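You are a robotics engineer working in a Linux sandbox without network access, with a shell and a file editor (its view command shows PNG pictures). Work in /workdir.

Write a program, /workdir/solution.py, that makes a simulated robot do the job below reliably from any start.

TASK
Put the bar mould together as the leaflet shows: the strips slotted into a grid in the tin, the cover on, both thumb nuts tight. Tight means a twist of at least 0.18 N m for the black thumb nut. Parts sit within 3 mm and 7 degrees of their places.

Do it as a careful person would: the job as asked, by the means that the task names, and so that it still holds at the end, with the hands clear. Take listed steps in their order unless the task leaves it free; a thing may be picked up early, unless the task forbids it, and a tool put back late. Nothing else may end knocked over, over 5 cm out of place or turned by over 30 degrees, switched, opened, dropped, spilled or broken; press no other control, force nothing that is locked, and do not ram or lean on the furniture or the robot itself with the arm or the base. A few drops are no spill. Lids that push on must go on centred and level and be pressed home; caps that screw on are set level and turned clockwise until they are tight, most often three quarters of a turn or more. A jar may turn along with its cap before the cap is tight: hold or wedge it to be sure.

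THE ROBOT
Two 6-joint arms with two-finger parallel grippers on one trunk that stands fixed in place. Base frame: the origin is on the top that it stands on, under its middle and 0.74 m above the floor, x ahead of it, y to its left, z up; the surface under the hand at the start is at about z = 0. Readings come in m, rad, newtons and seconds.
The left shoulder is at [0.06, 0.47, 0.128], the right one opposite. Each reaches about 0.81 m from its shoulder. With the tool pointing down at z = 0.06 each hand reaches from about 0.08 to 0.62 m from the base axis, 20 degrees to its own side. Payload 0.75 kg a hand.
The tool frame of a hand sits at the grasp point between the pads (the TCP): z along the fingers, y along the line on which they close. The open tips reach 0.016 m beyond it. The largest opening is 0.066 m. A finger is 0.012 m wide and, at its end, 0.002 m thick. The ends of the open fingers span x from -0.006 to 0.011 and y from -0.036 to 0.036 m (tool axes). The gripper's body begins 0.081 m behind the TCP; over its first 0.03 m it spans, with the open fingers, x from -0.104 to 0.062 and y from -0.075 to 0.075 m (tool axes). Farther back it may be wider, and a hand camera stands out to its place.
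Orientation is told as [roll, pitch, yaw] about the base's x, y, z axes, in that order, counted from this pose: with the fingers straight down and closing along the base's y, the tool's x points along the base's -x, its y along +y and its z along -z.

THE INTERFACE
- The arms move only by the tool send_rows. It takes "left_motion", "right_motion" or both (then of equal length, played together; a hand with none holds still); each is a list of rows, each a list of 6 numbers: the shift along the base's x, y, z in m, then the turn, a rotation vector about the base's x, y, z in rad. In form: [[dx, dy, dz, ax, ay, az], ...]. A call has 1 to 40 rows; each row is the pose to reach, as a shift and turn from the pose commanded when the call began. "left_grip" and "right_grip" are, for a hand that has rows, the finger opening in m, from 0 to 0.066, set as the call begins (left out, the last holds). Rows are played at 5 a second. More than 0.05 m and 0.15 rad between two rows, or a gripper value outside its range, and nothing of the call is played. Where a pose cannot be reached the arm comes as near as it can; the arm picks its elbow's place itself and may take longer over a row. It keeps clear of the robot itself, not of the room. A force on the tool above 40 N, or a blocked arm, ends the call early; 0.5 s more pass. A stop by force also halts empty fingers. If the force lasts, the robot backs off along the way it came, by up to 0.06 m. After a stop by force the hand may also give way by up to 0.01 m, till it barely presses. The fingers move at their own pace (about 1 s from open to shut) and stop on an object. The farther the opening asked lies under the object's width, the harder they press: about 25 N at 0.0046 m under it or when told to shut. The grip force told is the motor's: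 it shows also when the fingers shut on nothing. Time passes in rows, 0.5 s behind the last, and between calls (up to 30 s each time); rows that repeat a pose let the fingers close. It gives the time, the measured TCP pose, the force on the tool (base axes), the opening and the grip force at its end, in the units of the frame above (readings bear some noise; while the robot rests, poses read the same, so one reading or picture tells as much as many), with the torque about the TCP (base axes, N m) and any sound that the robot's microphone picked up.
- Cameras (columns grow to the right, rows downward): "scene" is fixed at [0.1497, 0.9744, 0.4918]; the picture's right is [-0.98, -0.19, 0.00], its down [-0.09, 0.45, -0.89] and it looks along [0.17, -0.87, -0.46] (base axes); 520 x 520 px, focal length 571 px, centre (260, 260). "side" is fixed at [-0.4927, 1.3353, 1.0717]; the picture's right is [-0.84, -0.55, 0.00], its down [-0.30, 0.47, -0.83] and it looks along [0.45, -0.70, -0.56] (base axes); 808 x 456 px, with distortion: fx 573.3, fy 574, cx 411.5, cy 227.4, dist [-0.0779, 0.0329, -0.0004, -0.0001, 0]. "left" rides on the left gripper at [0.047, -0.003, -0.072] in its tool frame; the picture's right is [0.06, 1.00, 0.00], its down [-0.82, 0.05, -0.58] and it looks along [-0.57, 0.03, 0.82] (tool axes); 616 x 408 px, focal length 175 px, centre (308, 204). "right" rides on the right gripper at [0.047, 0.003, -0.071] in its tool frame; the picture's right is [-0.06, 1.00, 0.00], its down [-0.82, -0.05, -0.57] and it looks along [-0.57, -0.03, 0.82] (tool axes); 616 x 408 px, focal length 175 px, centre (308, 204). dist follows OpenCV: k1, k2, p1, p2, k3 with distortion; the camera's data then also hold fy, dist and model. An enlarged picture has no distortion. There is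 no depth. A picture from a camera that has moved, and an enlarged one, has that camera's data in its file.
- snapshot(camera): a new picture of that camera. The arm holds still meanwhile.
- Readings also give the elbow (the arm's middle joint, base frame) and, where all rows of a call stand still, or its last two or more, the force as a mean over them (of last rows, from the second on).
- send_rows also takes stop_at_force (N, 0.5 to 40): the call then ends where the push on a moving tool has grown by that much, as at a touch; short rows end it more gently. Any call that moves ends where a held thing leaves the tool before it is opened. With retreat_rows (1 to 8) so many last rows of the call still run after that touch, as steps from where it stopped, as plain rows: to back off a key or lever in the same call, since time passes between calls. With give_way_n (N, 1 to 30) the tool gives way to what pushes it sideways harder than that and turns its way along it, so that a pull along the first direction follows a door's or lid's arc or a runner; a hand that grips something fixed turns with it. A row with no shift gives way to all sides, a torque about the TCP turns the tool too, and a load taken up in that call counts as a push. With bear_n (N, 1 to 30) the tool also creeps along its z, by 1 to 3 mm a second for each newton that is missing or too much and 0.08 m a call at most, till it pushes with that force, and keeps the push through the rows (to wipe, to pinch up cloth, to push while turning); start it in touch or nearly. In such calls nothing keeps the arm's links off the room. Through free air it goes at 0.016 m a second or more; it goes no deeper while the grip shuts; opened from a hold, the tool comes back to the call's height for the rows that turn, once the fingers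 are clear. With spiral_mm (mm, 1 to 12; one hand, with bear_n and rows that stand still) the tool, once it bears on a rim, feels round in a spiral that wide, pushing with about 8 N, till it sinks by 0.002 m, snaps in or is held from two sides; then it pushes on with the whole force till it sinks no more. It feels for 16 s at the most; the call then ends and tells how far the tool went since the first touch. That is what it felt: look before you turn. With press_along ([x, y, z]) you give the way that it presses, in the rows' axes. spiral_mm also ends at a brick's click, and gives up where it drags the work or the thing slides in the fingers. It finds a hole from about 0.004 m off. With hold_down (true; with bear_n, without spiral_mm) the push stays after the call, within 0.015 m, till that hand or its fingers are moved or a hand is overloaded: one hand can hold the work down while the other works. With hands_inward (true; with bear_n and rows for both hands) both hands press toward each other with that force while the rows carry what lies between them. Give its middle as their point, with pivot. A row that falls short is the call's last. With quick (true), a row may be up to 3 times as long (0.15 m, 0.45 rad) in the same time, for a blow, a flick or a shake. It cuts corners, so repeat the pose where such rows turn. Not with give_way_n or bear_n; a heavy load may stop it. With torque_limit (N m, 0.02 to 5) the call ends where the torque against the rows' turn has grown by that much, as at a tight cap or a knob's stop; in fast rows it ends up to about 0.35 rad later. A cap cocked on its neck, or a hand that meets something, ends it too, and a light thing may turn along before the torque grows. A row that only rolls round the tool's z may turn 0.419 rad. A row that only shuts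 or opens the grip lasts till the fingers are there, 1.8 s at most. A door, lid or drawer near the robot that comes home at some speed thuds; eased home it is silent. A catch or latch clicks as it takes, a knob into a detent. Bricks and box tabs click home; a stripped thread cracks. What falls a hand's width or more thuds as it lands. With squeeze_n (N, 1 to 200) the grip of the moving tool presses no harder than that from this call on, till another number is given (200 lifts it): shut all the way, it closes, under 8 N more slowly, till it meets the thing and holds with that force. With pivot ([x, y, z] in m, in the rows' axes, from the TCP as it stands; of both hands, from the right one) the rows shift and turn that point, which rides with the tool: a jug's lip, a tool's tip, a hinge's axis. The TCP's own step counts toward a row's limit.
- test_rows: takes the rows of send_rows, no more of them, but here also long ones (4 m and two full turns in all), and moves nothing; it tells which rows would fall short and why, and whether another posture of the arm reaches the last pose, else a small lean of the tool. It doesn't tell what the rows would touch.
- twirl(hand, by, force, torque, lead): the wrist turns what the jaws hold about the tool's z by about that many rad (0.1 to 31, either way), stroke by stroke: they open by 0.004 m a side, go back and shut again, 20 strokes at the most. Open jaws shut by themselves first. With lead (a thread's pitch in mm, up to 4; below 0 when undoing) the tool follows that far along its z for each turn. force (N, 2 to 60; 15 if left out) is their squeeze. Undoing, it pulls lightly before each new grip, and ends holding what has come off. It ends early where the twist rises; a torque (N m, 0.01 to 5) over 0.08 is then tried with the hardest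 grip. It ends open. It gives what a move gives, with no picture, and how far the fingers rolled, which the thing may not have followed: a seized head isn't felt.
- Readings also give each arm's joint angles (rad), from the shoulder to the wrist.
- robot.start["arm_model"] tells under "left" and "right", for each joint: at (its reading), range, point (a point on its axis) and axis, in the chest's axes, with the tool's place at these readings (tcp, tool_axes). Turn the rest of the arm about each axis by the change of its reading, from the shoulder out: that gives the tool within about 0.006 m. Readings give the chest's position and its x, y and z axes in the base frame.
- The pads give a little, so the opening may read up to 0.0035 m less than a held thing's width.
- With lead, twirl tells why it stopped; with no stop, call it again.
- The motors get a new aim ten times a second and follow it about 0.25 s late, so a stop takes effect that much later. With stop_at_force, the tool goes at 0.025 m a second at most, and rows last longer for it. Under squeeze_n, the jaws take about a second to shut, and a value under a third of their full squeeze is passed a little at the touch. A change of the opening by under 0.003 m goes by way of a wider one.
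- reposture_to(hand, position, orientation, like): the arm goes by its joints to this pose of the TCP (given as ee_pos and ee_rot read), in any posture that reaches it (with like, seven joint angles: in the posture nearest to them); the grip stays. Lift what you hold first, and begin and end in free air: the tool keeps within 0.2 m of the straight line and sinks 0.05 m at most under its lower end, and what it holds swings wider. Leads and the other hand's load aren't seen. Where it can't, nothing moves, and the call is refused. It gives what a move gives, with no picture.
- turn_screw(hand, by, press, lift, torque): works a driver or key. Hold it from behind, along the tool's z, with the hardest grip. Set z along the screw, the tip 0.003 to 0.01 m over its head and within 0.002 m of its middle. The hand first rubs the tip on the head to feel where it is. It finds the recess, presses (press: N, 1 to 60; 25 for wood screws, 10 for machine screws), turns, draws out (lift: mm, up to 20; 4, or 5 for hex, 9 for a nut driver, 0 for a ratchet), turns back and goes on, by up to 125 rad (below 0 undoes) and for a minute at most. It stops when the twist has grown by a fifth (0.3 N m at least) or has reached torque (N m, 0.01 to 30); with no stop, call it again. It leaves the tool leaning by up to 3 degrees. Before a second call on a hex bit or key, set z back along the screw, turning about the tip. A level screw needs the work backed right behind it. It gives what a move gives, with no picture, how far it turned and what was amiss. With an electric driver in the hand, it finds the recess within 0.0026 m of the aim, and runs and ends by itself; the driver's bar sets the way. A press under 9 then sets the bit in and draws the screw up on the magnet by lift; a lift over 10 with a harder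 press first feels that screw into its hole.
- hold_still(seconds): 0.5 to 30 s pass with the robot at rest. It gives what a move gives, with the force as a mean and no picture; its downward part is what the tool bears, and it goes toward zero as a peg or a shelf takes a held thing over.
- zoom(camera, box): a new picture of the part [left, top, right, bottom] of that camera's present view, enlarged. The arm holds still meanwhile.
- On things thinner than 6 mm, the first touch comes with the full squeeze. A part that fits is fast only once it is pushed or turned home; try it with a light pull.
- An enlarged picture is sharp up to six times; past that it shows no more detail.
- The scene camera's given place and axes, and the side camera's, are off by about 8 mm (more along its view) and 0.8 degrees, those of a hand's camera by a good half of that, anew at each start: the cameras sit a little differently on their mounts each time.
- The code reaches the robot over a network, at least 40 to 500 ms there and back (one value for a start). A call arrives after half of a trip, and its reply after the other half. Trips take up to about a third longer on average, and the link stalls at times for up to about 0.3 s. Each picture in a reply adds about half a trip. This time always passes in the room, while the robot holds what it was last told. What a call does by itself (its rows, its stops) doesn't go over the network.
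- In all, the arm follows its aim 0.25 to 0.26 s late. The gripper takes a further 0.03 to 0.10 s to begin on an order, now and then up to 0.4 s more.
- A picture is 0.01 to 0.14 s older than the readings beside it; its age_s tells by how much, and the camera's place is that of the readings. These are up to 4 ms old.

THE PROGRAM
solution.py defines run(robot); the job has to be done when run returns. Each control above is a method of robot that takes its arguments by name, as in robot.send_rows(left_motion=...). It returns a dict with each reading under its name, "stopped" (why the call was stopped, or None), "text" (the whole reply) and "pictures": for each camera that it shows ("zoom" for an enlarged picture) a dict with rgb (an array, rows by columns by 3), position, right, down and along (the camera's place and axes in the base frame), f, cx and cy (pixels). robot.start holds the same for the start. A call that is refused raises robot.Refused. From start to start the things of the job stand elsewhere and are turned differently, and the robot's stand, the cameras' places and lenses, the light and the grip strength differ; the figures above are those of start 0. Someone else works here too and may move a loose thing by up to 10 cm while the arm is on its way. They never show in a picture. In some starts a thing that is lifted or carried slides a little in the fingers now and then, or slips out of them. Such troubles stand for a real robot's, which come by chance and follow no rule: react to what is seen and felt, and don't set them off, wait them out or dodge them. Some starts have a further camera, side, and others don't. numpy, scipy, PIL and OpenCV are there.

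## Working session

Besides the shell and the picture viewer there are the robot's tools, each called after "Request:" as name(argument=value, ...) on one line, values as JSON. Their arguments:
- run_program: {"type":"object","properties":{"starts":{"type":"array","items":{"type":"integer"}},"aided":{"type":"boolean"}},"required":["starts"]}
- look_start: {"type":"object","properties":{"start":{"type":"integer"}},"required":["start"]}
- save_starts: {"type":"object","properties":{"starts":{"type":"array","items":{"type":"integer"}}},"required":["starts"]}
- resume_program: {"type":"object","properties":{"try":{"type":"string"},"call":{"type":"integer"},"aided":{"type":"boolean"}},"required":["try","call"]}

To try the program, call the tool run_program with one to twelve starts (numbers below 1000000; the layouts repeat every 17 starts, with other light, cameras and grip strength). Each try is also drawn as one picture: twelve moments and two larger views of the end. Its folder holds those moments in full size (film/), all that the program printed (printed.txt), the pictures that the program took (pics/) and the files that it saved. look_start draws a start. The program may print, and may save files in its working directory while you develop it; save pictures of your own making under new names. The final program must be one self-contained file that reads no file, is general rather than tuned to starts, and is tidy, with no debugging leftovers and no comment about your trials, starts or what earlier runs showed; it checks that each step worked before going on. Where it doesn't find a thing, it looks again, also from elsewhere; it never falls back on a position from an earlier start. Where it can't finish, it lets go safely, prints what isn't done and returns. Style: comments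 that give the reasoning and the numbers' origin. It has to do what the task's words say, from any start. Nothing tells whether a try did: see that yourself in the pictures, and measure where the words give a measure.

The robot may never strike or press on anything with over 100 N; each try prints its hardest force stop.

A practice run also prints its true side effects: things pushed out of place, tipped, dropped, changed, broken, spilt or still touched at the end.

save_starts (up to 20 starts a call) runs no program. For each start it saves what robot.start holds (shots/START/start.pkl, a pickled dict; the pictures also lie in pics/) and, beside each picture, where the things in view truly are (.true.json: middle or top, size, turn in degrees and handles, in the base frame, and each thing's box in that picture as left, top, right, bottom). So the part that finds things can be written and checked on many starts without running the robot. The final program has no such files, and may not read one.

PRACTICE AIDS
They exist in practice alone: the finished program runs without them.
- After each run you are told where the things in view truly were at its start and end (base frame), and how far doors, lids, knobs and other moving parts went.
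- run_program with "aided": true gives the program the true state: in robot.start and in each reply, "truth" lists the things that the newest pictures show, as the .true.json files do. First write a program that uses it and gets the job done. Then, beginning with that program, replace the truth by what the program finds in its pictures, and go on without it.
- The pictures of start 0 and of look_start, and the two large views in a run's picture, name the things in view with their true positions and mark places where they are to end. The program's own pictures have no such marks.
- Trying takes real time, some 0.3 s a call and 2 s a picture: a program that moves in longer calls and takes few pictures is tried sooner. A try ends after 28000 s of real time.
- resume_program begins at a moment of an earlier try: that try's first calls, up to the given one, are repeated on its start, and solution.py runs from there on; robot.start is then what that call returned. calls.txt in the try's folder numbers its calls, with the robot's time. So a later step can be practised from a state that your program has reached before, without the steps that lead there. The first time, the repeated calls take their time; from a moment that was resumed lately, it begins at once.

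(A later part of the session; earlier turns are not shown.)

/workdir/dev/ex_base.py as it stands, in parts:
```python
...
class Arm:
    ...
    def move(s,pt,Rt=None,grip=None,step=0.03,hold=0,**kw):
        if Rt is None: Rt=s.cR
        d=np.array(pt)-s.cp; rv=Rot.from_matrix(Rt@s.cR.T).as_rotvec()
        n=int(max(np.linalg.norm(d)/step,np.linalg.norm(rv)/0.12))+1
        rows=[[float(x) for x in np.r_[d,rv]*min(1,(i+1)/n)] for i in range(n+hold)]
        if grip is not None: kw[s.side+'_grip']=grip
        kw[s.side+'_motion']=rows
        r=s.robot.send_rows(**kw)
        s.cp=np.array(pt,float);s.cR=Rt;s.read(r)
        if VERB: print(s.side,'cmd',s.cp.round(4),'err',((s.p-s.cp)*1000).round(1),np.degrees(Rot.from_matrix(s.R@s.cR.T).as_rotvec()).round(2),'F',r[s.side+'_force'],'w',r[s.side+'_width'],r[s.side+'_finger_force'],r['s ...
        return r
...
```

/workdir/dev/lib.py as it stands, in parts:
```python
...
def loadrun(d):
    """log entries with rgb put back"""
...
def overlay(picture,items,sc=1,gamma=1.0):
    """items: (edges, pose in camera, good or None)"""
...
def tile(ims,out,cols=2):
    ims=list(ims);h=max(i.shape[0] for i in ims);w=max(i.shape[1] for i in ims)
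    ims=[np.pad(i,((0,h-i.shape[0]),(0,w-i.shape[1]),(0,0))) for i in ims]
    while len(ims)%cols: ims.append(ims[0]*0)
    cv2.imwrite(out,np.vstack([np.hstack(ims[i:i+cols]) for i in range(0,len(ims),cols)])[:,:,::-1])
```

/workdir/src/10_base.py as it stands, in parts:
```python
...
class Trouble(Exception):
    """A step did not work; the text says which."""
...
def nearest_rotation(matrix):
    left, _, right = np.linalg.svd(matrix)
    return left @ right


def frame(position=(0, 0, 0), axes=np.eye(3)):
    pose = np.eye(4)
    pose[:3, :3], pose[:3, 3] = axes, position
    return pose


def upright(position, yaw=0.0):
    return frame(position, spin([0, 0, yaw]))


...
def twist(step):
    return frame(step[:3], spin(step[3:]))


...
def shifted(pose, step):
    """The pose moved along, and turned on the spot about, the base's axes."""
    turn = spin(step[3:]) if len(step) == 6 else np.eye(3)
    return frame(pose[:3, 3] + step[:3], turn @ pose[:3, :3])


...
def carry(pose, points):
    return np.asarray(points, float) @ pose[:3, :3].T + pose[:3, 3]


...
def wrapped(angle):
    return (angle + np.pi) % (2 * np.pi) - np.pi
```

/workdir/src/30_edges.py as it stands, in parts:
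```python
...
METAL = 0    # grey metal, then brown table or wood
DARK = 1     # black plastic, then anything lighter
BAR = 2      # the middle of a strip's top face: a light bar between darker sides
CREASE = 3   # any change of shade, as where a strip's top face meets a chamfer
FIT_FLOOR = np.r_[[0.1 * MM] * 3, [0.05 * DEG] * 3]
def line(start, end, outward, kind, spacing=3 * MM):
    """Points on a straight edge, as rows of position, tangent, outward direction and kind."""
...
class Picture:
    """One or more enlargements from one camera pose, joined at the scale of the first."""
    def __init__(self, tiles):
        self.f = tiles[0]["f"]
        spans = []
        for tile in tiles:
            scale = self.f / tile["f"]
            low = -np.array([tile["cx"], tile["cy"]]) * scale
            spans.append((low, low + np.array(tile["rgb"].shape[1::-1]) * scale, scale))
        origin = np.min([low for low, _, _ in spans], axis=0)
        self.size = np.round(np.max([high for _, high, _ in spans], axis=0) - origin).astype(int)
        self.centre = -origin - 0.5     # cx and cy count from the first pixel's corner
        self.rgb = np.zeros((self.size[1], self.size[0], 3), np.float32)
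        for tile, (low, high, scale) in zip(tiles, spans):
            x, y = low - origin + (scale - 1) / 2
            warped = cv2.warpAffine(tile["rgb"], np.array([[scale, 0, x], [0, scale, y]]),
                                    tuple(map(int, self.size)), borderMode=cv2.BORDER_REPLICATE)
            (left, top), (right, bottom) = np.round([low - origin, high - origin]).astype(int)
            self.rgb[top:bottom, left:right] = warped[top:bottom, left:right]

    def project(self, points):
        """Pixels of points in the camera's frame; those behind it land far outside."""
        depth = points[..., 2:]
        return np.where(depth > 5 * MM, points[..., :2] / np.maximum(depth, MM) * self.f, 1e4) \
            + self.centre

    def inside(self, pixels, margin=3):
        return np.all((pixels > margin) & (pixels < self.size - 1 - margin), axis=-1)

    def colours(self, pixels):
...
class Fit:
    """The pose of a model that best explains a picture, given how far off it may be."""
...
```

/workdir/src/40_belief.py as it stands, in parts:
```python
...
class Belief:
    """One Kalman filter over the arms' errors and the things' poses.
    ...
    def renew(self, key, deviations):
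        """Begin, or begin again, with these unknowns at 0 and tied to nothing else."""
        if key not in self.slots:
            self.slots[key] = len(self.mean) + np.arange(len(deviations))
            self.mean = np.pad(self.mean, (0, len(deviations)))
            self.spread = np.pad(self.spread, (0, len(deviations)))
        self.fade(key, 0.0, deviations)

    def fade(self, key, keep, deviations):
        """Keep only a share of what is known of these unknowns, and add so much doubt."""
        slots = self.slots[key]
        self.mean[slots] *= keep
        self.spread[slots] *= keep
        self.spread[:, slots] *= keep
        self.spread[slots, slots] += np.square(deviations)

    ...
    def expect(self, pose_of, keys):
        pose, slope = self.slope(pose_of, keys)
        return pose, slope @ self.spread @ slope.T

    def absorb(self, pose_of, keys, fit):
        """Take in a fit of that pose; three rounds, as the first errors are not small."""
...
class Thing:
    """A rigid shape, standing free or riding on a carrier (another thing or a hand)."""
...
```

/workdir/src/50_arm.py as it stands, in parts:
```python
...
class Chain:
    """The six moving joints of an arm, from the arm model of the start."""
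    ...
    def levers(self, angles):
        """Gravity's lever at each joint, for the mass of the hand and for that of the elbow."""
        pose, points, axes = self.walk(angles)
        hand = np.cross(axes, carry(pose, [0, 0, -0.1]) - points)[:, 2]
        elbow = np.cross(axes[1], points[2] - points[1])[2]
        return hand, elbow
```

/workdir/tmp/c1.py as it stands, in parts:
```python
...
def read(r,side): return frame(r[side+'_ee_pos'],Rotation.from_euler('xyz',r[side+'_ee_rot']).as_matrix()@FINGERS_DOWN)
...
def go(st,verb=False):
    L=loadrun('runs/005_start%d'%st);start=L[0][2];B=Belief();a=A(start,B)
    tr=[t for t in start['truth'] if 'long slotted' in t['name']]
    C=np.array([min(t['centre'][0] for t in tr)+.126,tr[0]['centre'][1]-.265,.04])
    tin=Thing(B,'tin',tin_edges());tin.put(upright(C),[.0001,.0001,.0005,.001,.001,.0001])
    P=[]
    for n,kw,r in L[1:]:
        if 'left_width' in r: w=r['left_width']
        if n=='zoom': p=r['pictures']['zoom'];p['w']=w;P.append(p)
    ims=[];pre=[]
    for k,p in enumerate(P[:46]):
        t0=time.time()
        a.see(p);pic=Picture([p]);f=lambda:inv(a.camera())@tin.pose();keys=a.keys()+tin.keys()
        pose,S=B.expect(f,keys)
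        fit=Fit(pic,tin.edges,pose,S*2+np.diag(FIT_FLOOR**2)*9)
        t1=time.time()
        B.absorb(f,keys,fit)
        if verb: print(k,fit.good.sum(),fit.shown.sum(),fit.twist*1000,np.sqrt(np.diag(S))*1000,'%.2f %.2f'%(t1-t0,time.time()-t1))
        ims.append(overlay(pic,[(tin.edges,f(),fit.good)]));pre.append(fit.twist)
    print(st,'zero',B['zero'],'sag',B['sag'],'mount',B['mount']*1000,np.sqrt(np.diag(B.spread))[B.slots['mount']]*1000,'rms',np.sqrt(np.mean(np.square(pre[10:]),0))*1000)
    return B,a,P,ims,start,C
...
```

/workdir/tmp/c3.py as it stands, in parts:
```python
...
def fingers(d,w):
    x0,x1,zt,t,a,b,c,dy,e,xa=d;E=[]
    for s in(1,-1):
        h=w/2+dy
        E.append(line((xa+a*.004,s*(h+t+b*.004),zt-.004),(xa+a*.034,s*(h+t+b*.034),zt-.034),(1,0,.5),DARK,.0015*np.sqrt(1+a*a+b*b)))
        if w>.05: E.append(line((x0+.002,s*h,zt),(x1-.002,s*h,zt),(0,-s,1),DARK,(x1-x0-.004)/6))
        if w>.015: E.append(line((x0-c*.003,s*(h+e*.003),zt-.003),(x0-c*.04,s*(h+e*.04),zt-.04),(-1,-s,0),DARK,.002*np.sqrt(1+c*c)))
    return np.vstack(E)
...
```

View /workdir/tmp/a.png

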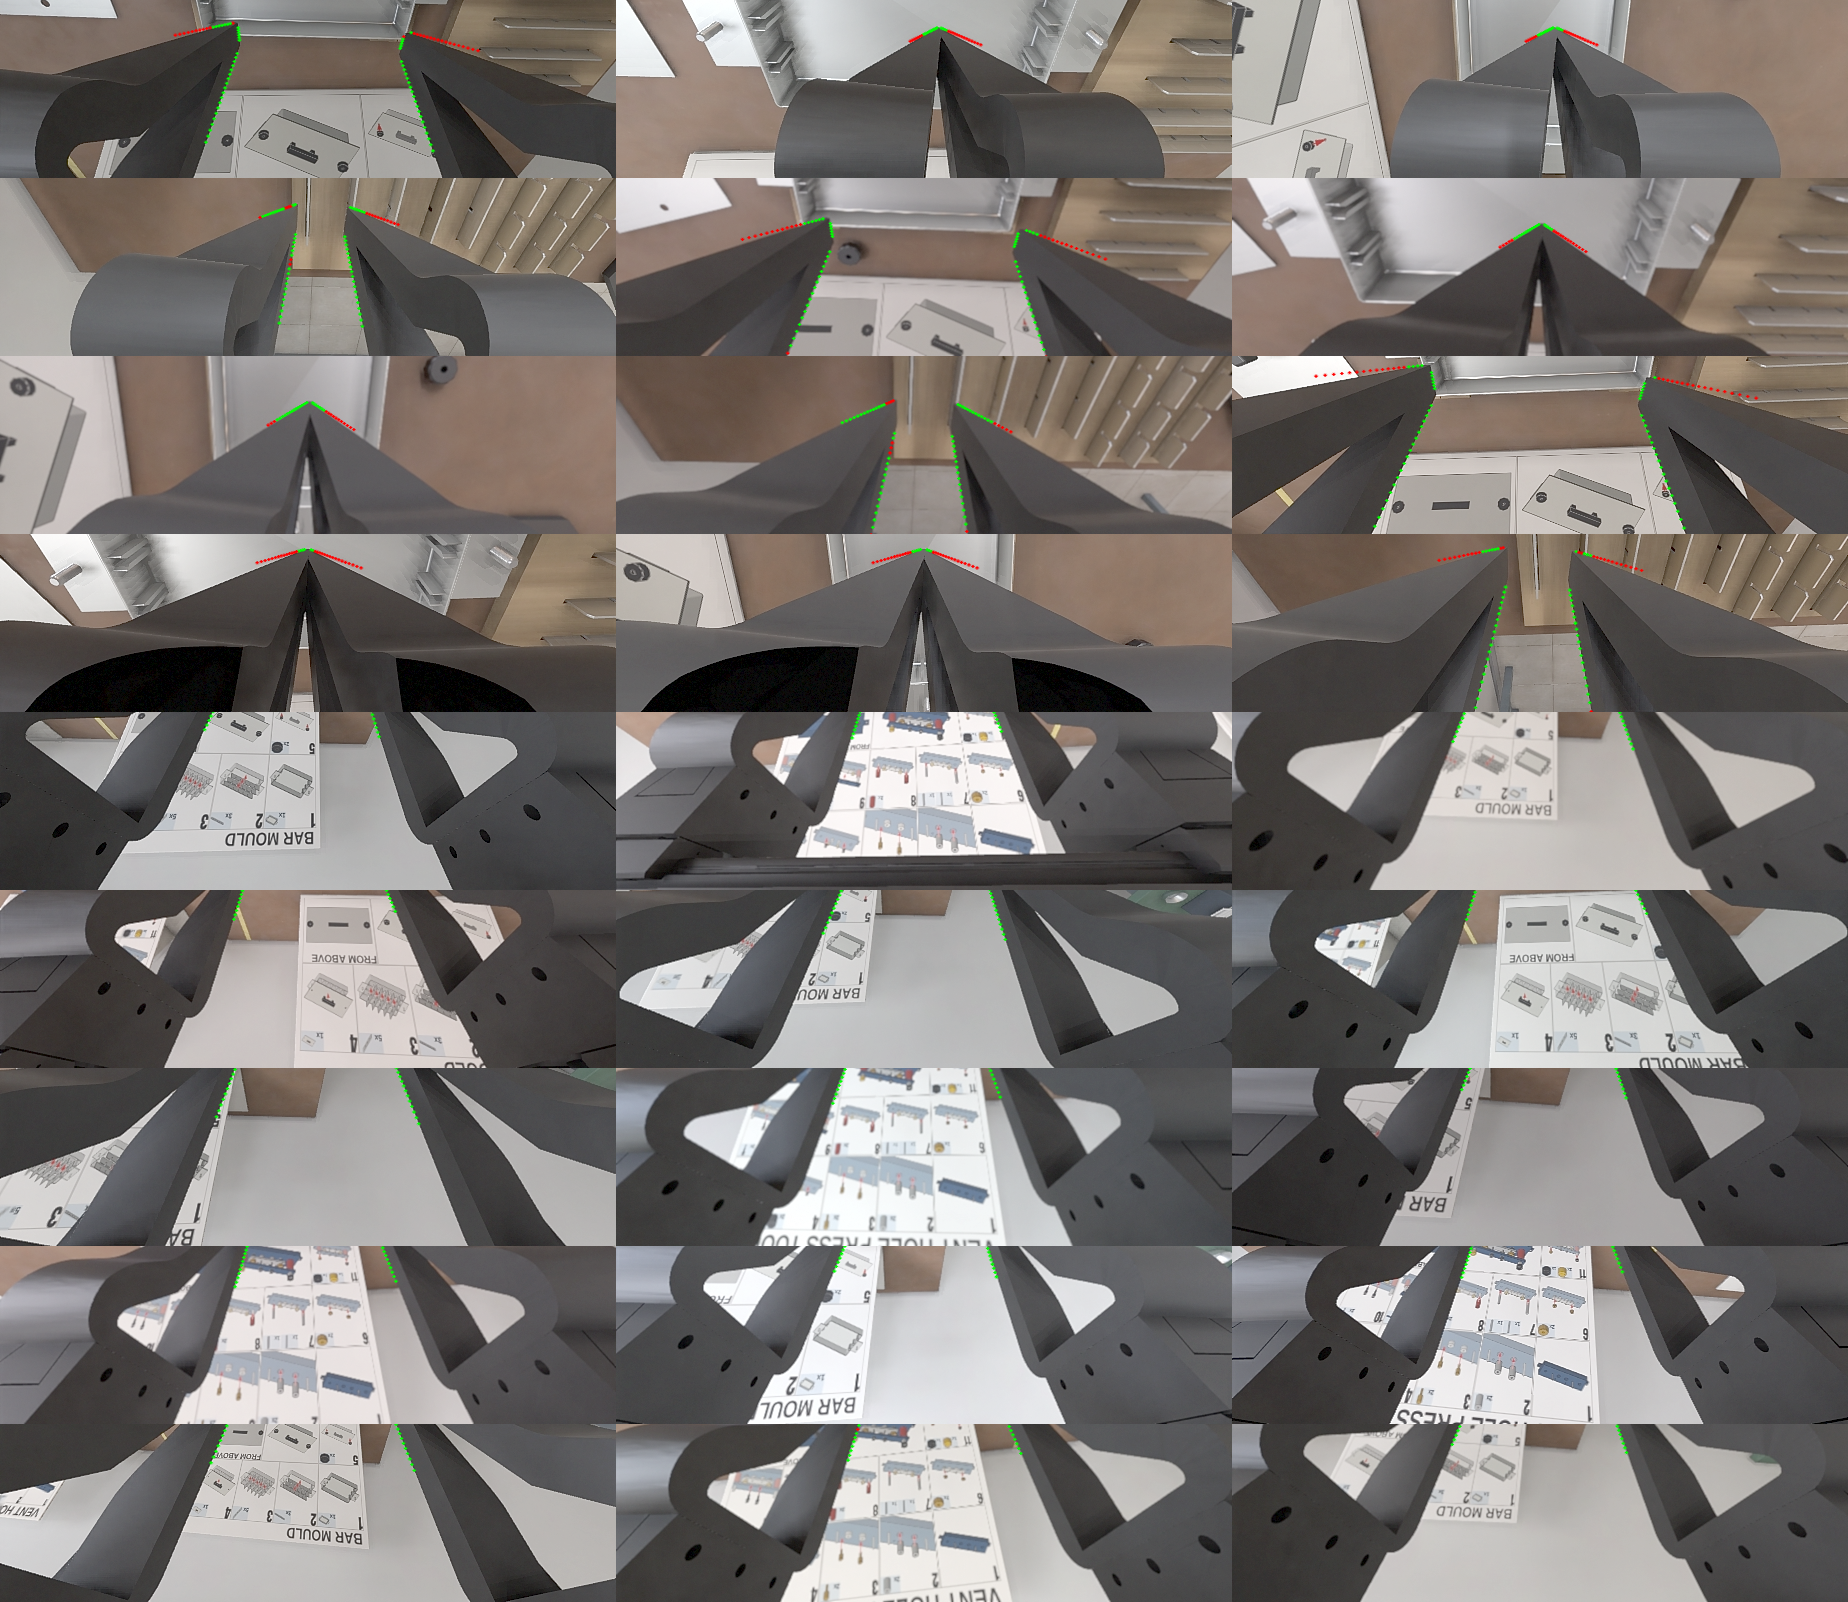

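```bash
cd /workdir; sed -i 's|(x1-x0-.004)/6|abs(x1-x0-.004)/6+1e-12|; s|^tile(.*|tile(ims[:24:3]+ims[24:28],"tmp/a.png",3)|' tmp/c3.py; time python3 tmp/c3.py 2>&1| cut -c1-150 | grep -v '^ \[' | tail
```

```text
0 [ -2.2142  14.121   16.8125  -0.0429 174.5389 463.2234 341.8096   0.1343  93.4829   8.5685] 5712.11231602853 1485
1 [ -2.0965  49.5503  16.4913  -0.8477 196.1005 445.5701 355.4271   0.0321  98.8764   8.8722] 1012.6311007158401 1563
2 [   -1.9562 -1540.6447    16.537     -0.7105   194.9542   443.7228   361.158     -0.0191   100.5368     8.8598] 510.03013460967236 1506
3 [      -1.5689 -2573433.8895       17.8841       -1.2605      193.9024      444.3442      359.0086       -0.1082      100.0208        8.5777] 269.37
4 [      -2.0993 25734338.9048       16.1963       -0.4918      200.1743      434.6023      358.0353        0.0496       99.3031        8.7762] 372.70
[[ -6.2656   0.4414  -8.1764  -0.5146   1.3197  -5.3905]
[-0.1355 -0.0356  1.532   1.2306 -1.0633  0.0982] [2.9121 3.2097 6.5816 3.2245 5.0896 5.0049]
real	0m40.521s
user	0m55.307s
sys	0m0.672s
```

```bash
cd /workdir; sed -i 's|x0,x1,zt,t,a,b,c,dy,e,xa=d;E=\[\]|x0,x1,zt,t,a,b,c,dy,e,xa=d;E=[];x1=.009|' tmp/c3.py; time python3 tmp/c3.py 2>&1| cut -c1-150 | grep -v '^ \[' | tail
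```

```text
0 [   -2.2084 10609.0384    16.8101    -0.0335   174.5076   463.2064   342.0896     0.1307    93.6219     8.5649] 5712.299451039504 1485
1 [     -2.0409 -721418.5051      16.6226      -0.8721     195.9956     445.3633     355.7332       0.0185      98.9389       8.8567] 956.420118139400
2 [-1.9811e+00  1.8613e+08  1.6591e+01 -8.2764e-01  1.9453e+02  4.4570e+02  3.5786e+02 -6.9344e-04  9.9322e+01  8.8500e+00] 476.9903542974928 1540
3 [-2.0527e+00  5.1743e+10  1.6660e+01 -9.2184e-01  1.9328e+02  4.4603e+02  3.5685e+02  3.9096e-02  9.9069e+01  8.8415e+00] 274.37446622061145 1523
4 [-1.9459e+00 -3.1046e+11  1.6643e+01 -7.2412e-01  1.9878e+02  4.3765e+02  3.5607e+02  2.6533e-02  9.8223e+01  8.7126e+00] 394.5846210411522 4189
[[ -6.2777   0.4335  -8.18    -0.6353   1.5488  -5.1153]
[-0.15    0.0119  1.4456  1.3498 -0.8773  0.1036] [2.9369 3.2409 6.5667 3.2561 5.9054 4.587 ]
real	0m48.423s
user	1m5.572s
sys	0m0.624s
```

View /workdir/tmp/a.png

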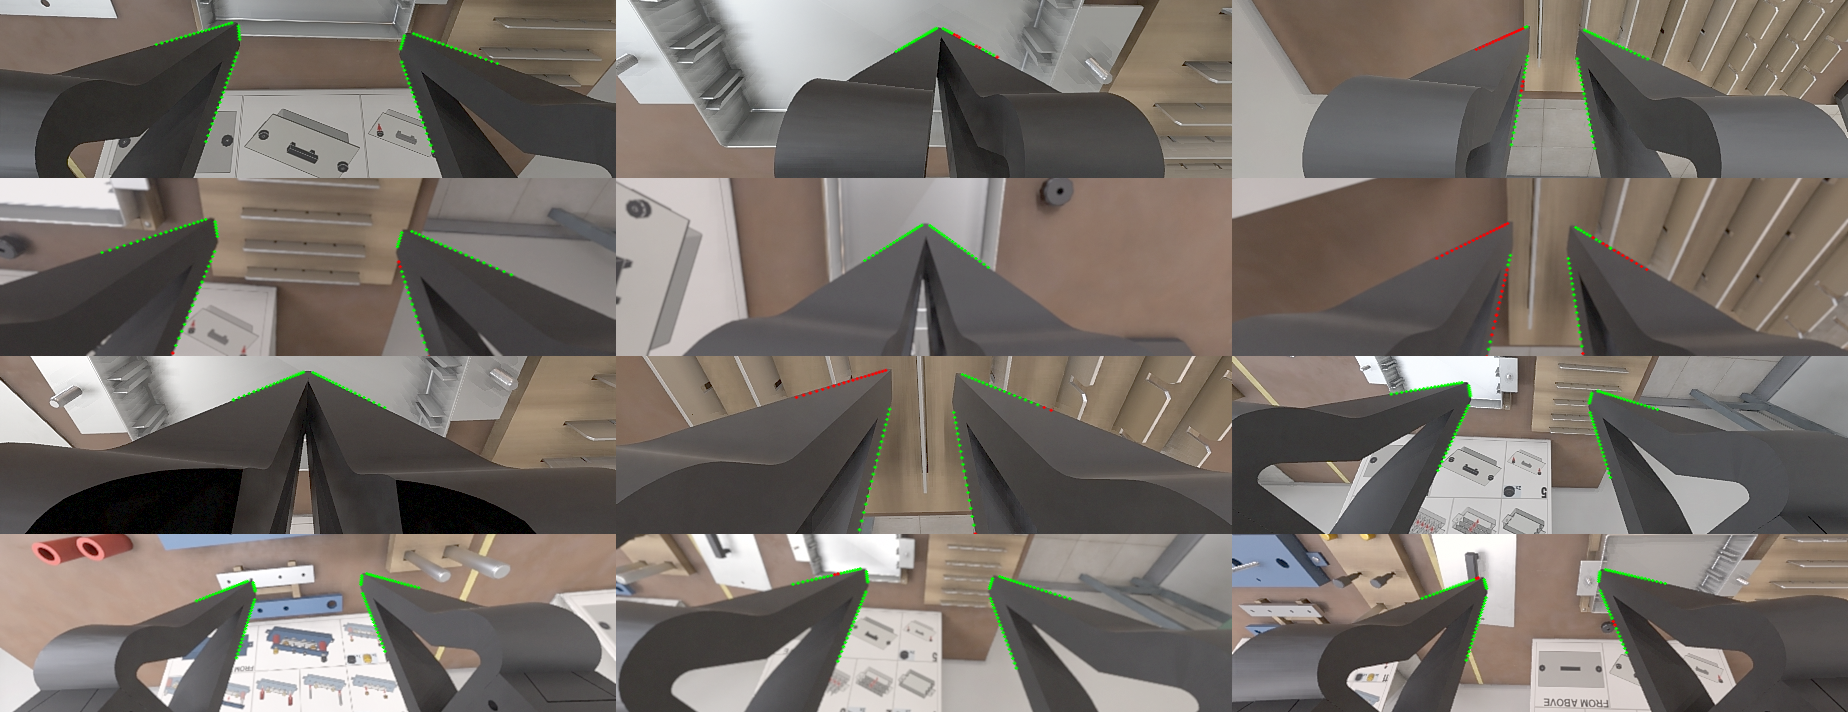

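```bash
cd /workdir; cat > src/20_parts.py <<'E'
# ---------------------------------------------------------------- the parts' sizes

PITCH = 32 * MM                 # of the grid, both ways
STRIP_THICK, STRIP_HIGH = 2 * MM, 30 * MM
LONG, SHORT = 191 * MM, 127 * MM
SLOT, CHAMFER = 3.5 * MM, 2 * MM
RACK_PITCH, RACK_TOP = 36 * MM, 34 * MM     # between strips; their top edges over the table
RIM = 40 * MM                   # the tin's rim and ears over the table
TIN_HALF = np.array([99, 67]) * MM
EAR_HALF = np.array([128, 30]) * MM
STUD = 114 * MM                 # from the tin's middle
STUD_HIGH = 18 * MM             # over the rim
SEATED = -2 * MM                # a strip's top edge, from the rim
E
cat > src/35_shapes.py <<'E'
# ---------------------------------------------------------------- the shapes, as edges

SIGNS = (1, -1)


def finger_corners(opening, side):
    """A fingertip's outline as the hand's camera sees it (tool frame, fitted to pictures):
    a point up the outer edge, the tip's two corners, a point up the inner edge."""
    corners = np.array([[15.4, 14.2, -17.4], [8.75, -0.8, 16.6], [-2, 0, 16.6], [-16.3, 4, -23.4]])
    return (corners * MM + [0, opening / 2, 0]) * [1, side, 1]


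def finger_edges(opening):
    edges = []
    for side in SIGNS:
        outer, front, back, inner = finger_corners(opening, side)
        tip = back + [10.75 * MM, 0, 0]
        edges += [line(front, outer, (1, 0, 0.5), DARK, 1.5 * MM)[3:],
                  line(back, tip, (0, -side, 1), DARK, 1.2 * MM)[2:-1],
                  line(back, inner, (-1, -side, 0), DARK, 2 * MM)[2:]]
    return np.vstack(edges)


def tin_edges():
    """Origin in the middle of the rim, x from stud to stud. The round corners are left out."""
    (long, wide), (ear, tab) = TIN_HALF, EAR_HALF
    edges = []
    for a in SIGNS:
        edges += [line((7 * MM - long, a * wide, 0), (long - 7 * MM, a * wide, 0), (0, a, 0), METAL),
                  line((a * ear, 2 * MM - tab, 0), (a * ear, tab - 2 * MM, 0), (a, 0, 0), METAL)]
        for b in SIGNS:
            edges += [line((a * long, b * (tab + 4 * MM), 0), (a * long, b * (wide - 7 * MM), 0),
                           (a, 0, 0), METAL),
                      line((a * (long + 3 * MM), b * tab, 0), (a * (ear - 2 * MM), b * tab, 0),
                           (0, b, 0), METAL)]
    return np.vstack(edges)


def strip_edges(length):
    """Origin in the middle of the top face, x along it. Only a long strip's top has slots."""
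    slots = np.arange(-2, 3) * PITCH if length == LONG else np.zeros(0)
    starts = np.r_[-length / 2, slots + SLOT / 2] + CHAMFER
    ends = np.r_[slots - SLOT / 2, length / 2] - CHAMFER
    edges = []
    for start, end in zip(starts, ends):
        edges.append(line((start + MM, 0, 0), (end - MM, 0, 0), (0, 1, 0), BAR))
        edges += [line((x, -MM, 0), (x, MM, 0), (way, 0, 0), CREASE)
                  for x, way in ((start, -1), (end, 1))]
    return np.vstack(edges)
E
cat >> src/50_arm.py <<'E'


# Before a joint moves, its command must lead it by its friction and by gravity's pull
# (rad, and rad for each metre of lever; both fitted to commands and readings).
PLAY = np.array([2.3, 11, 7.5, 3.3, 3.8, 2.7]) * 1e-3
DROOP = np.array([0, 35, 35, 0, 0, 0]) * 1e-3
# What the constant errors leave unexplained, fading over 0.15 m or 1 rad of travel.
STRAY = np.r_[[0.4 * MM] * 3, [0.002] * 3]
WIDE_OPEN = 66 * MM
FINGERTIP = 16.5 * MM           # beyond the TCP
VIEW = [103, 0, 513, 272]       # the part of a hand's picture that the gripper leaves most free


def camera_pose(picture):
    axes = np.transpose([picture["right"], picture["down"], picture["along"]])
    return frame(picture["position"], nearest_rotation(axes))


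class Arm:
    """Moves and sees in true poses, that is, with the believed errors taken out."""

    def __init__(self, robot, side, belief):
        self.robot, self.side, self.belief = robot, side, belief
        self.chain = Chain(robot.start, side)
        self.mount = inv(self.pose_read(robot.start)) @ camera_pose(robot.start["pictures"][side])
        self.zeros, self.sag, self.skew, self.stray = ((side, n) for n in range(4))
        belief.renew(self.zeros, [0.04] * 6)
        belief.renew(self.sag, [0.08] * 5)
        belief.renew(self.skew, [4 * MM, 4 * MM, 9 * MM, 0.01, 0.01, 0.01])
        belief.renew(self.stray, STRAY)
        self.angles, self.slack = self.chain.zero, np.zeros(6)
        self.take(robot.start)

    # ---- where it is

    def pose_read(self, reply):
        turn = Rotation.from_euler("xyz", reply[self.side + "_ee_rot"]).as_matrix()
        return frame(reply[self.side + "_ee_pos"], turn @ FINGERS_DOWN)

    def take(self, reply):
        """Read a reply. Rows count from the command, which is taken to lead as in free air."""
        self.reply, self.opening = reply, reply[self.side + "_width"]
        self.arrive(self.pose_read(reply), np.delete(reply[self.side + "_joint angles"], 2))
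        self.command = self.command_for(self.angles, self.slack)

    def arrive(self, pose, near):
        way = gap(self.chain.pose(self.angles), pose)
        keep = np.exp(-norm(way[:3]) / 0.15 - norm(way[3:]))
        self.belief.fade(self.stray, keep, STRAY * np.sqrt(1 - keep ** 2))
        angles = self.chain.angles(pose, near)
        self.angles = near if angles is None else angles

    def errors(self, angles):
        hand, elbow = self.chain.levers(angles)
        sag = self.belief[self.sag]
        return self.belief[self.zeros] + np.r_[0, sag[:4], 0] * hand + np.eye(6)[1] * sag[4] * elbow

    def pose(self):
        return shifted(self.chain.pose(self.angles + self.errors(self.angles)),
                       self.belief[self.stray])

    def camera(self):
        return self.pose() @ self.mount @ twist(self.belief[self.skew])

    def keys(self):
        return [self.zeros, self.sag, self.stray]

    def posture(self, pose, near=None):
        """The joint readings at which the tool truly has this pose; None if out of reach."""
        near = self.angles if near is None else near
        true = self.chain.angles(shifted(pose, -self.belief[self.stray]), near + self.errors(near))
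        if true is None:
            return None
        angles = wrapped(true - self.errors(true - self.errors(true)))
        low, high = self.chain.range.T
        return angles if np.all((angles > low + 0.03) & (angles < high - 0.03)) else None

    # ---- moving

    def command_for(self, angles, slack):
        return self.chain.pose(angles + slack - DROOP * self.chain.levers(angles)[0])

    def send(self, rows, grip=None, **options):
        options[self.side + "_motion"] = np.asarray(rows, float).tolist()
        if grip is not None:
            options[self.side + "_grip"] = float(grip)
        self.take(self.robot.send_rows(**options))
        return self.reply["stopped"]

    def go(self, goal, step=25 * MM, grip=None, touching=False, **options):
        """In a straight line, by about step a row. A move that may end in touch keeps its push."""
        start, first, last = self.pose(), self.angles, self.posture(goal)
        if last is None:
            raise Trouble(f"the {self.side} arm does not reach {goal[:3, 3].round(3)}")
        way = goal[:3, 3] - start[:3, 3]
        count = int(max(norm(way) / step, np.abs(last - first).max() / (3.2 * step))) + 1
        if count > 36:
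            middle = self.chain.pose((first + last) / 2)
            self.go(frame(start[:3, 3] + way / 2, middle[:3, :3]), step, grip, touching, **options)
            return self.go(goal, step, None, touching, **options)
        angles, commands = first, []
        for share in np.arange(1, count + 1) / count:
            share -= 0.3 * np.sin(2 * np.pi * share) / (2 * np.pi)      # ease in and out
            # Turning as the joints would keeps the wrist within its range.
            between = first + share * (last - first)
            axes = self.chain.pose(between + self.errors(between))[:3, :3]
            after = self.posture(frame(start[:3, 3] + share * way, axes), angles)
            after = between if after is None else after
            self.slack = np.clip(self.slack + 8 * (after - angles), -PLAY, PLAY)
            angles = after
            commands.append(self.command_for(angles, self.slack))
        stopped = self.send([gap(self.command, pose) for pose in commands + commands[-1:]],
                            grip, **options)
        if touching and not stopped:
            self.command = commands[-1]
        return stopped

    def settle(self, goal, within=0.5 * MM, **options):
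        """Go, then correct until the tool and a point 0.1 m from it are both that near."""
        for _ in range(6):
            self.go(goal, **options)
            options.pop("grip", None)
            off = gap(self.pose(), goal)
            if max(norm(off[:3]), 0.1 * norm(off[3:])) < within:
                break

    def grip(self, opening, **options):
        command = self.command
        self.send(np.zeros((4, 6)), opening, **options)
        self.command = command

    # ---- seeing

    def look(self, *boxes, fingers=False):
        tiles = [self.robot.zoom(camera=self.side, box=list(box))["pictures"]["zoom"]
                 for box in boxes or [VIEW]]
        self.arrive(camera_pose(tiles[0]) @ inv(self.mount), self.angles)
        picture = Picture(tiles)
        if not fingers:
            self.hide_fingers(picture)
        return picture

    def hide_fingers(self, picture):
        into_camera = inv(self.mount @ twist(self.belief[self.skew]))
        for side in SIGNS:
            corners = picture.project(carry(into_camera, finger_corners(self.opening, side)))
            outer, front, back, inner = corners
            # The knuckle bulges out level with the point up the outer edge.
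            far = 10 * picture.f
            picture.hide([outer + [side * far, 0], outer, front, back, back + 10 * (inner - back),
                          outer + [side * far, far]])

    def calibrate(self, picture):
        """The open fingers are a known shape at a known place, which shows how the camera sits."""
        def pose_of():
            return inv(self.mount @ twist(self.belief[self.skew]))

        pose, spread = self.belief.expect(pose_of, [self.skew])
        fit = Fit(picture, finger_edges(WIDE_OPEN), pose, spread + np.diag(FIT_FLOOR ** 2) * 4)
        if fit.good.mean() > 0.6:
            self.belief.absorb(pose_of, [self.skew], fit)
        return fit.good.mean() > 0.6

    def see(self, picture, thing, edges=None, least=0.5):
        """Fit a thing; believe it if that share of its edges in view is found."""
        def pose_of():
            return inv(self.camera()) @ thing.pose()

        keys = self.keys() + [self.skew] + thing.keys()
        pose, spread = self.belief.expect(pose_of, keys)
        edges = thing.edges if edges is None else edges
        fit = Fit(picture, edges, pose, 2 * spread + np.diag(FIT_FLOOR ** 2) * 9)
        fit.taken = fit.good.sum() >= max(least * fit.shown.sum(), 8)
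        if fit.taken:
            self.belief.absorb(pose_of, keys, fit)
        return fit
E
python3 - <<'E'
p='/workdir/src/30_edges.py';s=open(p).read()
s=s.replace('''            self.rgb[top:bottom, left:right] = warped[top:bottom, left:right]
''','''            self.rgb[top:bottom, left:right] = warped[top:bottom, left:right]
        self.hidden = np.zeros(self.rgb.shape[:2], np.uint8)

    def hide(self, outline):
        outline = np.clip(outline, -3e4, 3e4).round().astype(np.int32)
        cv2.fillPoly(self.hidden, [outline], 1)
        cv2.polylines(self.hidden, [outline], True, 1, round(self.f / 50))
''')
s=s.replace('''        return np.all((pixels > margin) & (pixels < self.size - 1 - margin), axis=-1)
''','''        framed = np.clip(pixels, margin, self.size - 1 - margin)
        column, row = np.moveaxis(framed.round().astype(int), -1, 0)
        return np.all(framed == pixels, axis=-1) & (self.hidden[row, column] == 0)
''')
open(p,'w').write(s)
E
cat >> dev/lib.py <<'E'
class Replay:
    """serves logged pictures"""
    def __init__(s,L): s.start=L[0][2];s.L=L;s.queue=[]
    def zoom(s,**kw): return s.queue.pop(0)
    snapshot=zoom
def truth_pose(t):
    return upright(t['centre'],t['yaw']*DEG)
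E
cat > tmp/s1.py <<'E'
import sys;sys.path.insert(0,'dev')
from lib import *
ims=[]
for st in(2,10,11):
    L=loadrun('runs/005_start%d'%st);R=Replay(L);B=Belief();A=Arm(R,'left',B)
    tr=sorted([t for t in R.start['truth'] if 'slotted' in t['name']],key=lambda t:t['centre'][0])
    x0=min(t['centre'][0] for t in tr if 'long' in t['name']);y0=tr[0]['centre'][1]
    tin=Thing(B,'tin',tin_edges());tin.put(upright([x0+.126,y0-.265,RIM],np.pi/2),[.0001,.0001,.0005,.001,.001,.0001])
    k=-1
    strips=[]
    for i in range(8):
        s=Thing(B,'s',strip_edges(LONG if i<3 else SHORT));s.put(upright([x0+i*RACK_PITCH,y0,RACK_TOP],np.pi/2),[.003,.003,.0005,.03,.003,.01]);strips.append(s)
    for n,kw,r in L[1:]:
        if n=='send_rows': A.take(r)
        if n=='zoom':
            k+=1
            if k==0: R.queue=[r];print('cal',A.calibrate(A.look(fingers=True)),B[A.skew]*1000)
            R.queue=[r]
            if k in(0,2,16,20,31,35):
                pic=A.look();f=A.see(pic,tin);print(k,f.good.sum(),f.shown.sum(),f.twist*1000)
            if k>=46:
                pic=A.look();it=[]
                for i,s in enumerate(strips):
                    if k>46 and i!=[1,4,7][(k-47)//2]: continue
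                    f=A.see(pic,s);it.append((s.edges,f.pose,f.good));print(k,i,f.good.sum(),f.shown.sum(),(f.good&(s.edges[:,9]==CREASE)).sum(),B[s]*1000)
                pic.rgb[pic.hidden>0]*=.5
                if k in(46,48,50): ims.append(overlay(pic,it))
tile(ims,'tmp/a.png',3)
E
python3 tmp/s1.py
```

```text
cal True [-6.8319  0.2827 -7.6672 -0.8308  6.3377 -6.5606]
0 214 215 [-0.3371  1.7164  2.0066 15.4782  2.1565 37.2413]
2 108 116 [ 0.4881  0.5189  0.3337 -0.6504  1.8536 -0.3445]
16 131 131 [ 1.4547  0.0839 -0.4086  1.613  -4.0345  1.3594]
20 108 111 [0.4978 0.3836 0.2595 0.8533 1.0715 0.2205]
31 121 121 [ 1.0122  0.6851  0.2482  1.2107 -4.4352 -1.0481]
35 96 103 [-0.1268  0.8803 -0.0532 -3.061  -1.9051 -3.4572]
46 0 0 0 0 [0. 0. 0. 0. 0. 0.]
46 1 54 56 10 [-0.2414 -0.2992 -0.2633 -0.0212 -0.5516 -0.8445]
46 2 54 56 10 [-0.4182 -0.2205 -0.2192 -0.0443 -0.9654 -1.0077]
46 3 42 42 2 [-0.4427  0.0342 -0.0659 -0.0001  0.0268  0.0622]
46 4 42 42 2 [-0.6554 -0.0223 -0.182   0.0013  0.046  -0.6096]
46 5 42 42 2 [-0.7097  0.0269 -0.1117  0.0004  0.0093 -0.8379]
46 6 42 42 2 [-0.7513  0.3944  0.0441 -0.0003 -0.0188 -0.3092]
46 7 42 42 2 [-0.1896  0.641   0.0303 -0.0062 -0.1008 -1.3595]
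47 1 55 56 11 [ 0.0876 -0.7817 -0.0888 -0.036  -0.7669 -0.7169]
48 1 43 43 9 [ 0.2101 -0.8569 -0.1359 -0.132  -1.8606 -0.6558]
49 4 42 42 2 [-0.6676 -0.5979 -0.0634 -0.0279 -0.6523 -1.1487]
50 4 42 42 2 [-1.08   -0.4981  0.252  -0.0443 -1.6705 -1.4214]
51 7 42 42 2 [-0.8648 -0.506  -0.0548 -0.0749 -1.0772 -1.1749]
52 7 42 42 2 [-0.8976 -0.6732 -0.1276 -0.0663 -1.0104 -1.392 ]
cal True [-0.7258 -7.344   3.8761  9.6747  4.2214 -7.013 ]
0 220 220 [ -7.2434  -1.8576   1.624  -24.9719  13.5773  11.1947]
2 105 119 [ 0.0563 -0.3495 -0.4086  0.3618 -1.8438  2.5671]
16 138 138 [ 0.0716 -1.905   1.1659 -4.5856  3.9604  1.5691]
20 120 121 [ 0.0549 -0.5049 -0.0485  1.0421  0.5323  0.7566]
31 128 128 [-0.0534  0.3087  0.0486 -3.0294  1.6825 -3.0906]
35 105 107 [ 0.2776  0.5146 -0.1516 -6.0782 -1.8537 -3.9282]
46 0 1 10 1 [0. 0. 0. 0. 0. 0.]
46 1 54 56 10 [ 3.6798  2.0951  0.1411  0.01    0.3197 -0.6859]
46 2 54 56 10 [ 3.3908  2.1956  0.0736 -0.005  -0.4111 -0.2694]
46 3 42 42 2 [ 3.0223  2.3376 -0.2116  0.0009 -0.019   1.0271]
46 4 42 42 2 [ 2.6803  2.4411 -0.1454  0.0004 -0.0104  0.9082]
46 5 42 42 2 [ 2.5958  2.5755 -0.1072 -0.0015  0.0227  1.4662]
46 6 42 42 2 [ 2.3777  2.7467 -0.0709 -0.0062  0.07    1.9489]
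46 7 42 42 2 [ 2.1449  3.093   0.0367 -0.0193  0.153   2.7789]
47 1 51 53 9 [ 3.2874  1.2145  0.2519  0.1028  1.1083 -0.4097]
48 1 36 37 7 [ 3.7399  1.2672  0.1729  0.1114  0.9327 -0.1815]
49 4 42 42 2 [ 3.1524  1.7708 -0.3575 -0.0001  0.7381 -0.6111]
50 4 42 42 2 [ 3.5352  1.5739 -0.5656  0.0138  1.5459 -0.7185]
51 7 42 42 2 [ 2.7891  2.0305 -0.0344  0.0079 -0.3728  0.2751]
52 7 42 42 2 [ 2.7142  1.8277 -0.0571  0.0051 -0.5108  0.058 ]
cal True [ 0.2913 -0.8353 14.7174 -2.3986  1.7371  0.6387]
0 216 216 [ 1.6824 -0.0571  0.2738  4.5359 -8.9692 98.2672]
2 112 119 [ 0.2297 -0.0319  0.3434 -1.4898  0.3322  1.1528]
16 123 123 [-0.6162  0.058   0.3486  1.632  -1.6579  1.3939]
20 89 89 [-0.0475 -0.0422  0.1393 -0.033  -3.1794  0.8483]
31 120 120 [-0.0835 -0.6023  0.2111 -4.977  -0.3985 -5.7035]
35 73 80 [ 0.7169  0.3003  0.544  -3.5692  4.221  -2.5234]
46 0 0 0 0 [0. 0. 0. 0. 0. 0.]
46 1 54 56 10 [-1.0919 -0.0099 -0.2812 -0.0493 -1.1195 -0.9677]
46 2 56 56 12 [-1.1582  0.1025 -0.1044 -0.0162 -1.0101 -0.3524]
46 3 42 42 2 [-1.1149  0.1933 -0.2023 -0.      0.0003  0.4605]
46 4 42 42 2 [-1.0073  0.2584 -0.0752 -0.0004  0.02    0.455 ]
46 5 42 42 2 [-1.2063  0.3575  0.005   0.0001  0.0177 -0.1008]
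46 6 42 42 2 [-0.9556  0.4621  0.0277 -0.0006  0.0386  0.3454]
46 7 42 42 2 [-0.8951  0.6311  0.0019 -0.0007  0.0417  0.3645]
47 1 55 56 11 [-0.7639 -0.2395 -0.1655 -0.0715 -1.4497 -0.311 ]
48 1 41 41 9 [-0.8893 -0.2634 -0.1923 -0.1366 -2.3    -0.0726]
49 4 42 42 2 [-0.7719  0.0112 -0.2187 -0.014   0.4122  0.1754]
50 4 42 42 2 [-0.6037 -0.0565 -0.3434 -0.0155  0.7079  0.1825]
51 7 42 42 2 [-0.7467 -0.0103 -0.1999  0.0007  0.1407  0.0891]
52 7 42 42 2 [-0.6715  0.0174 -0.1914 -0.0054  0.2143 -0.26  ]
```

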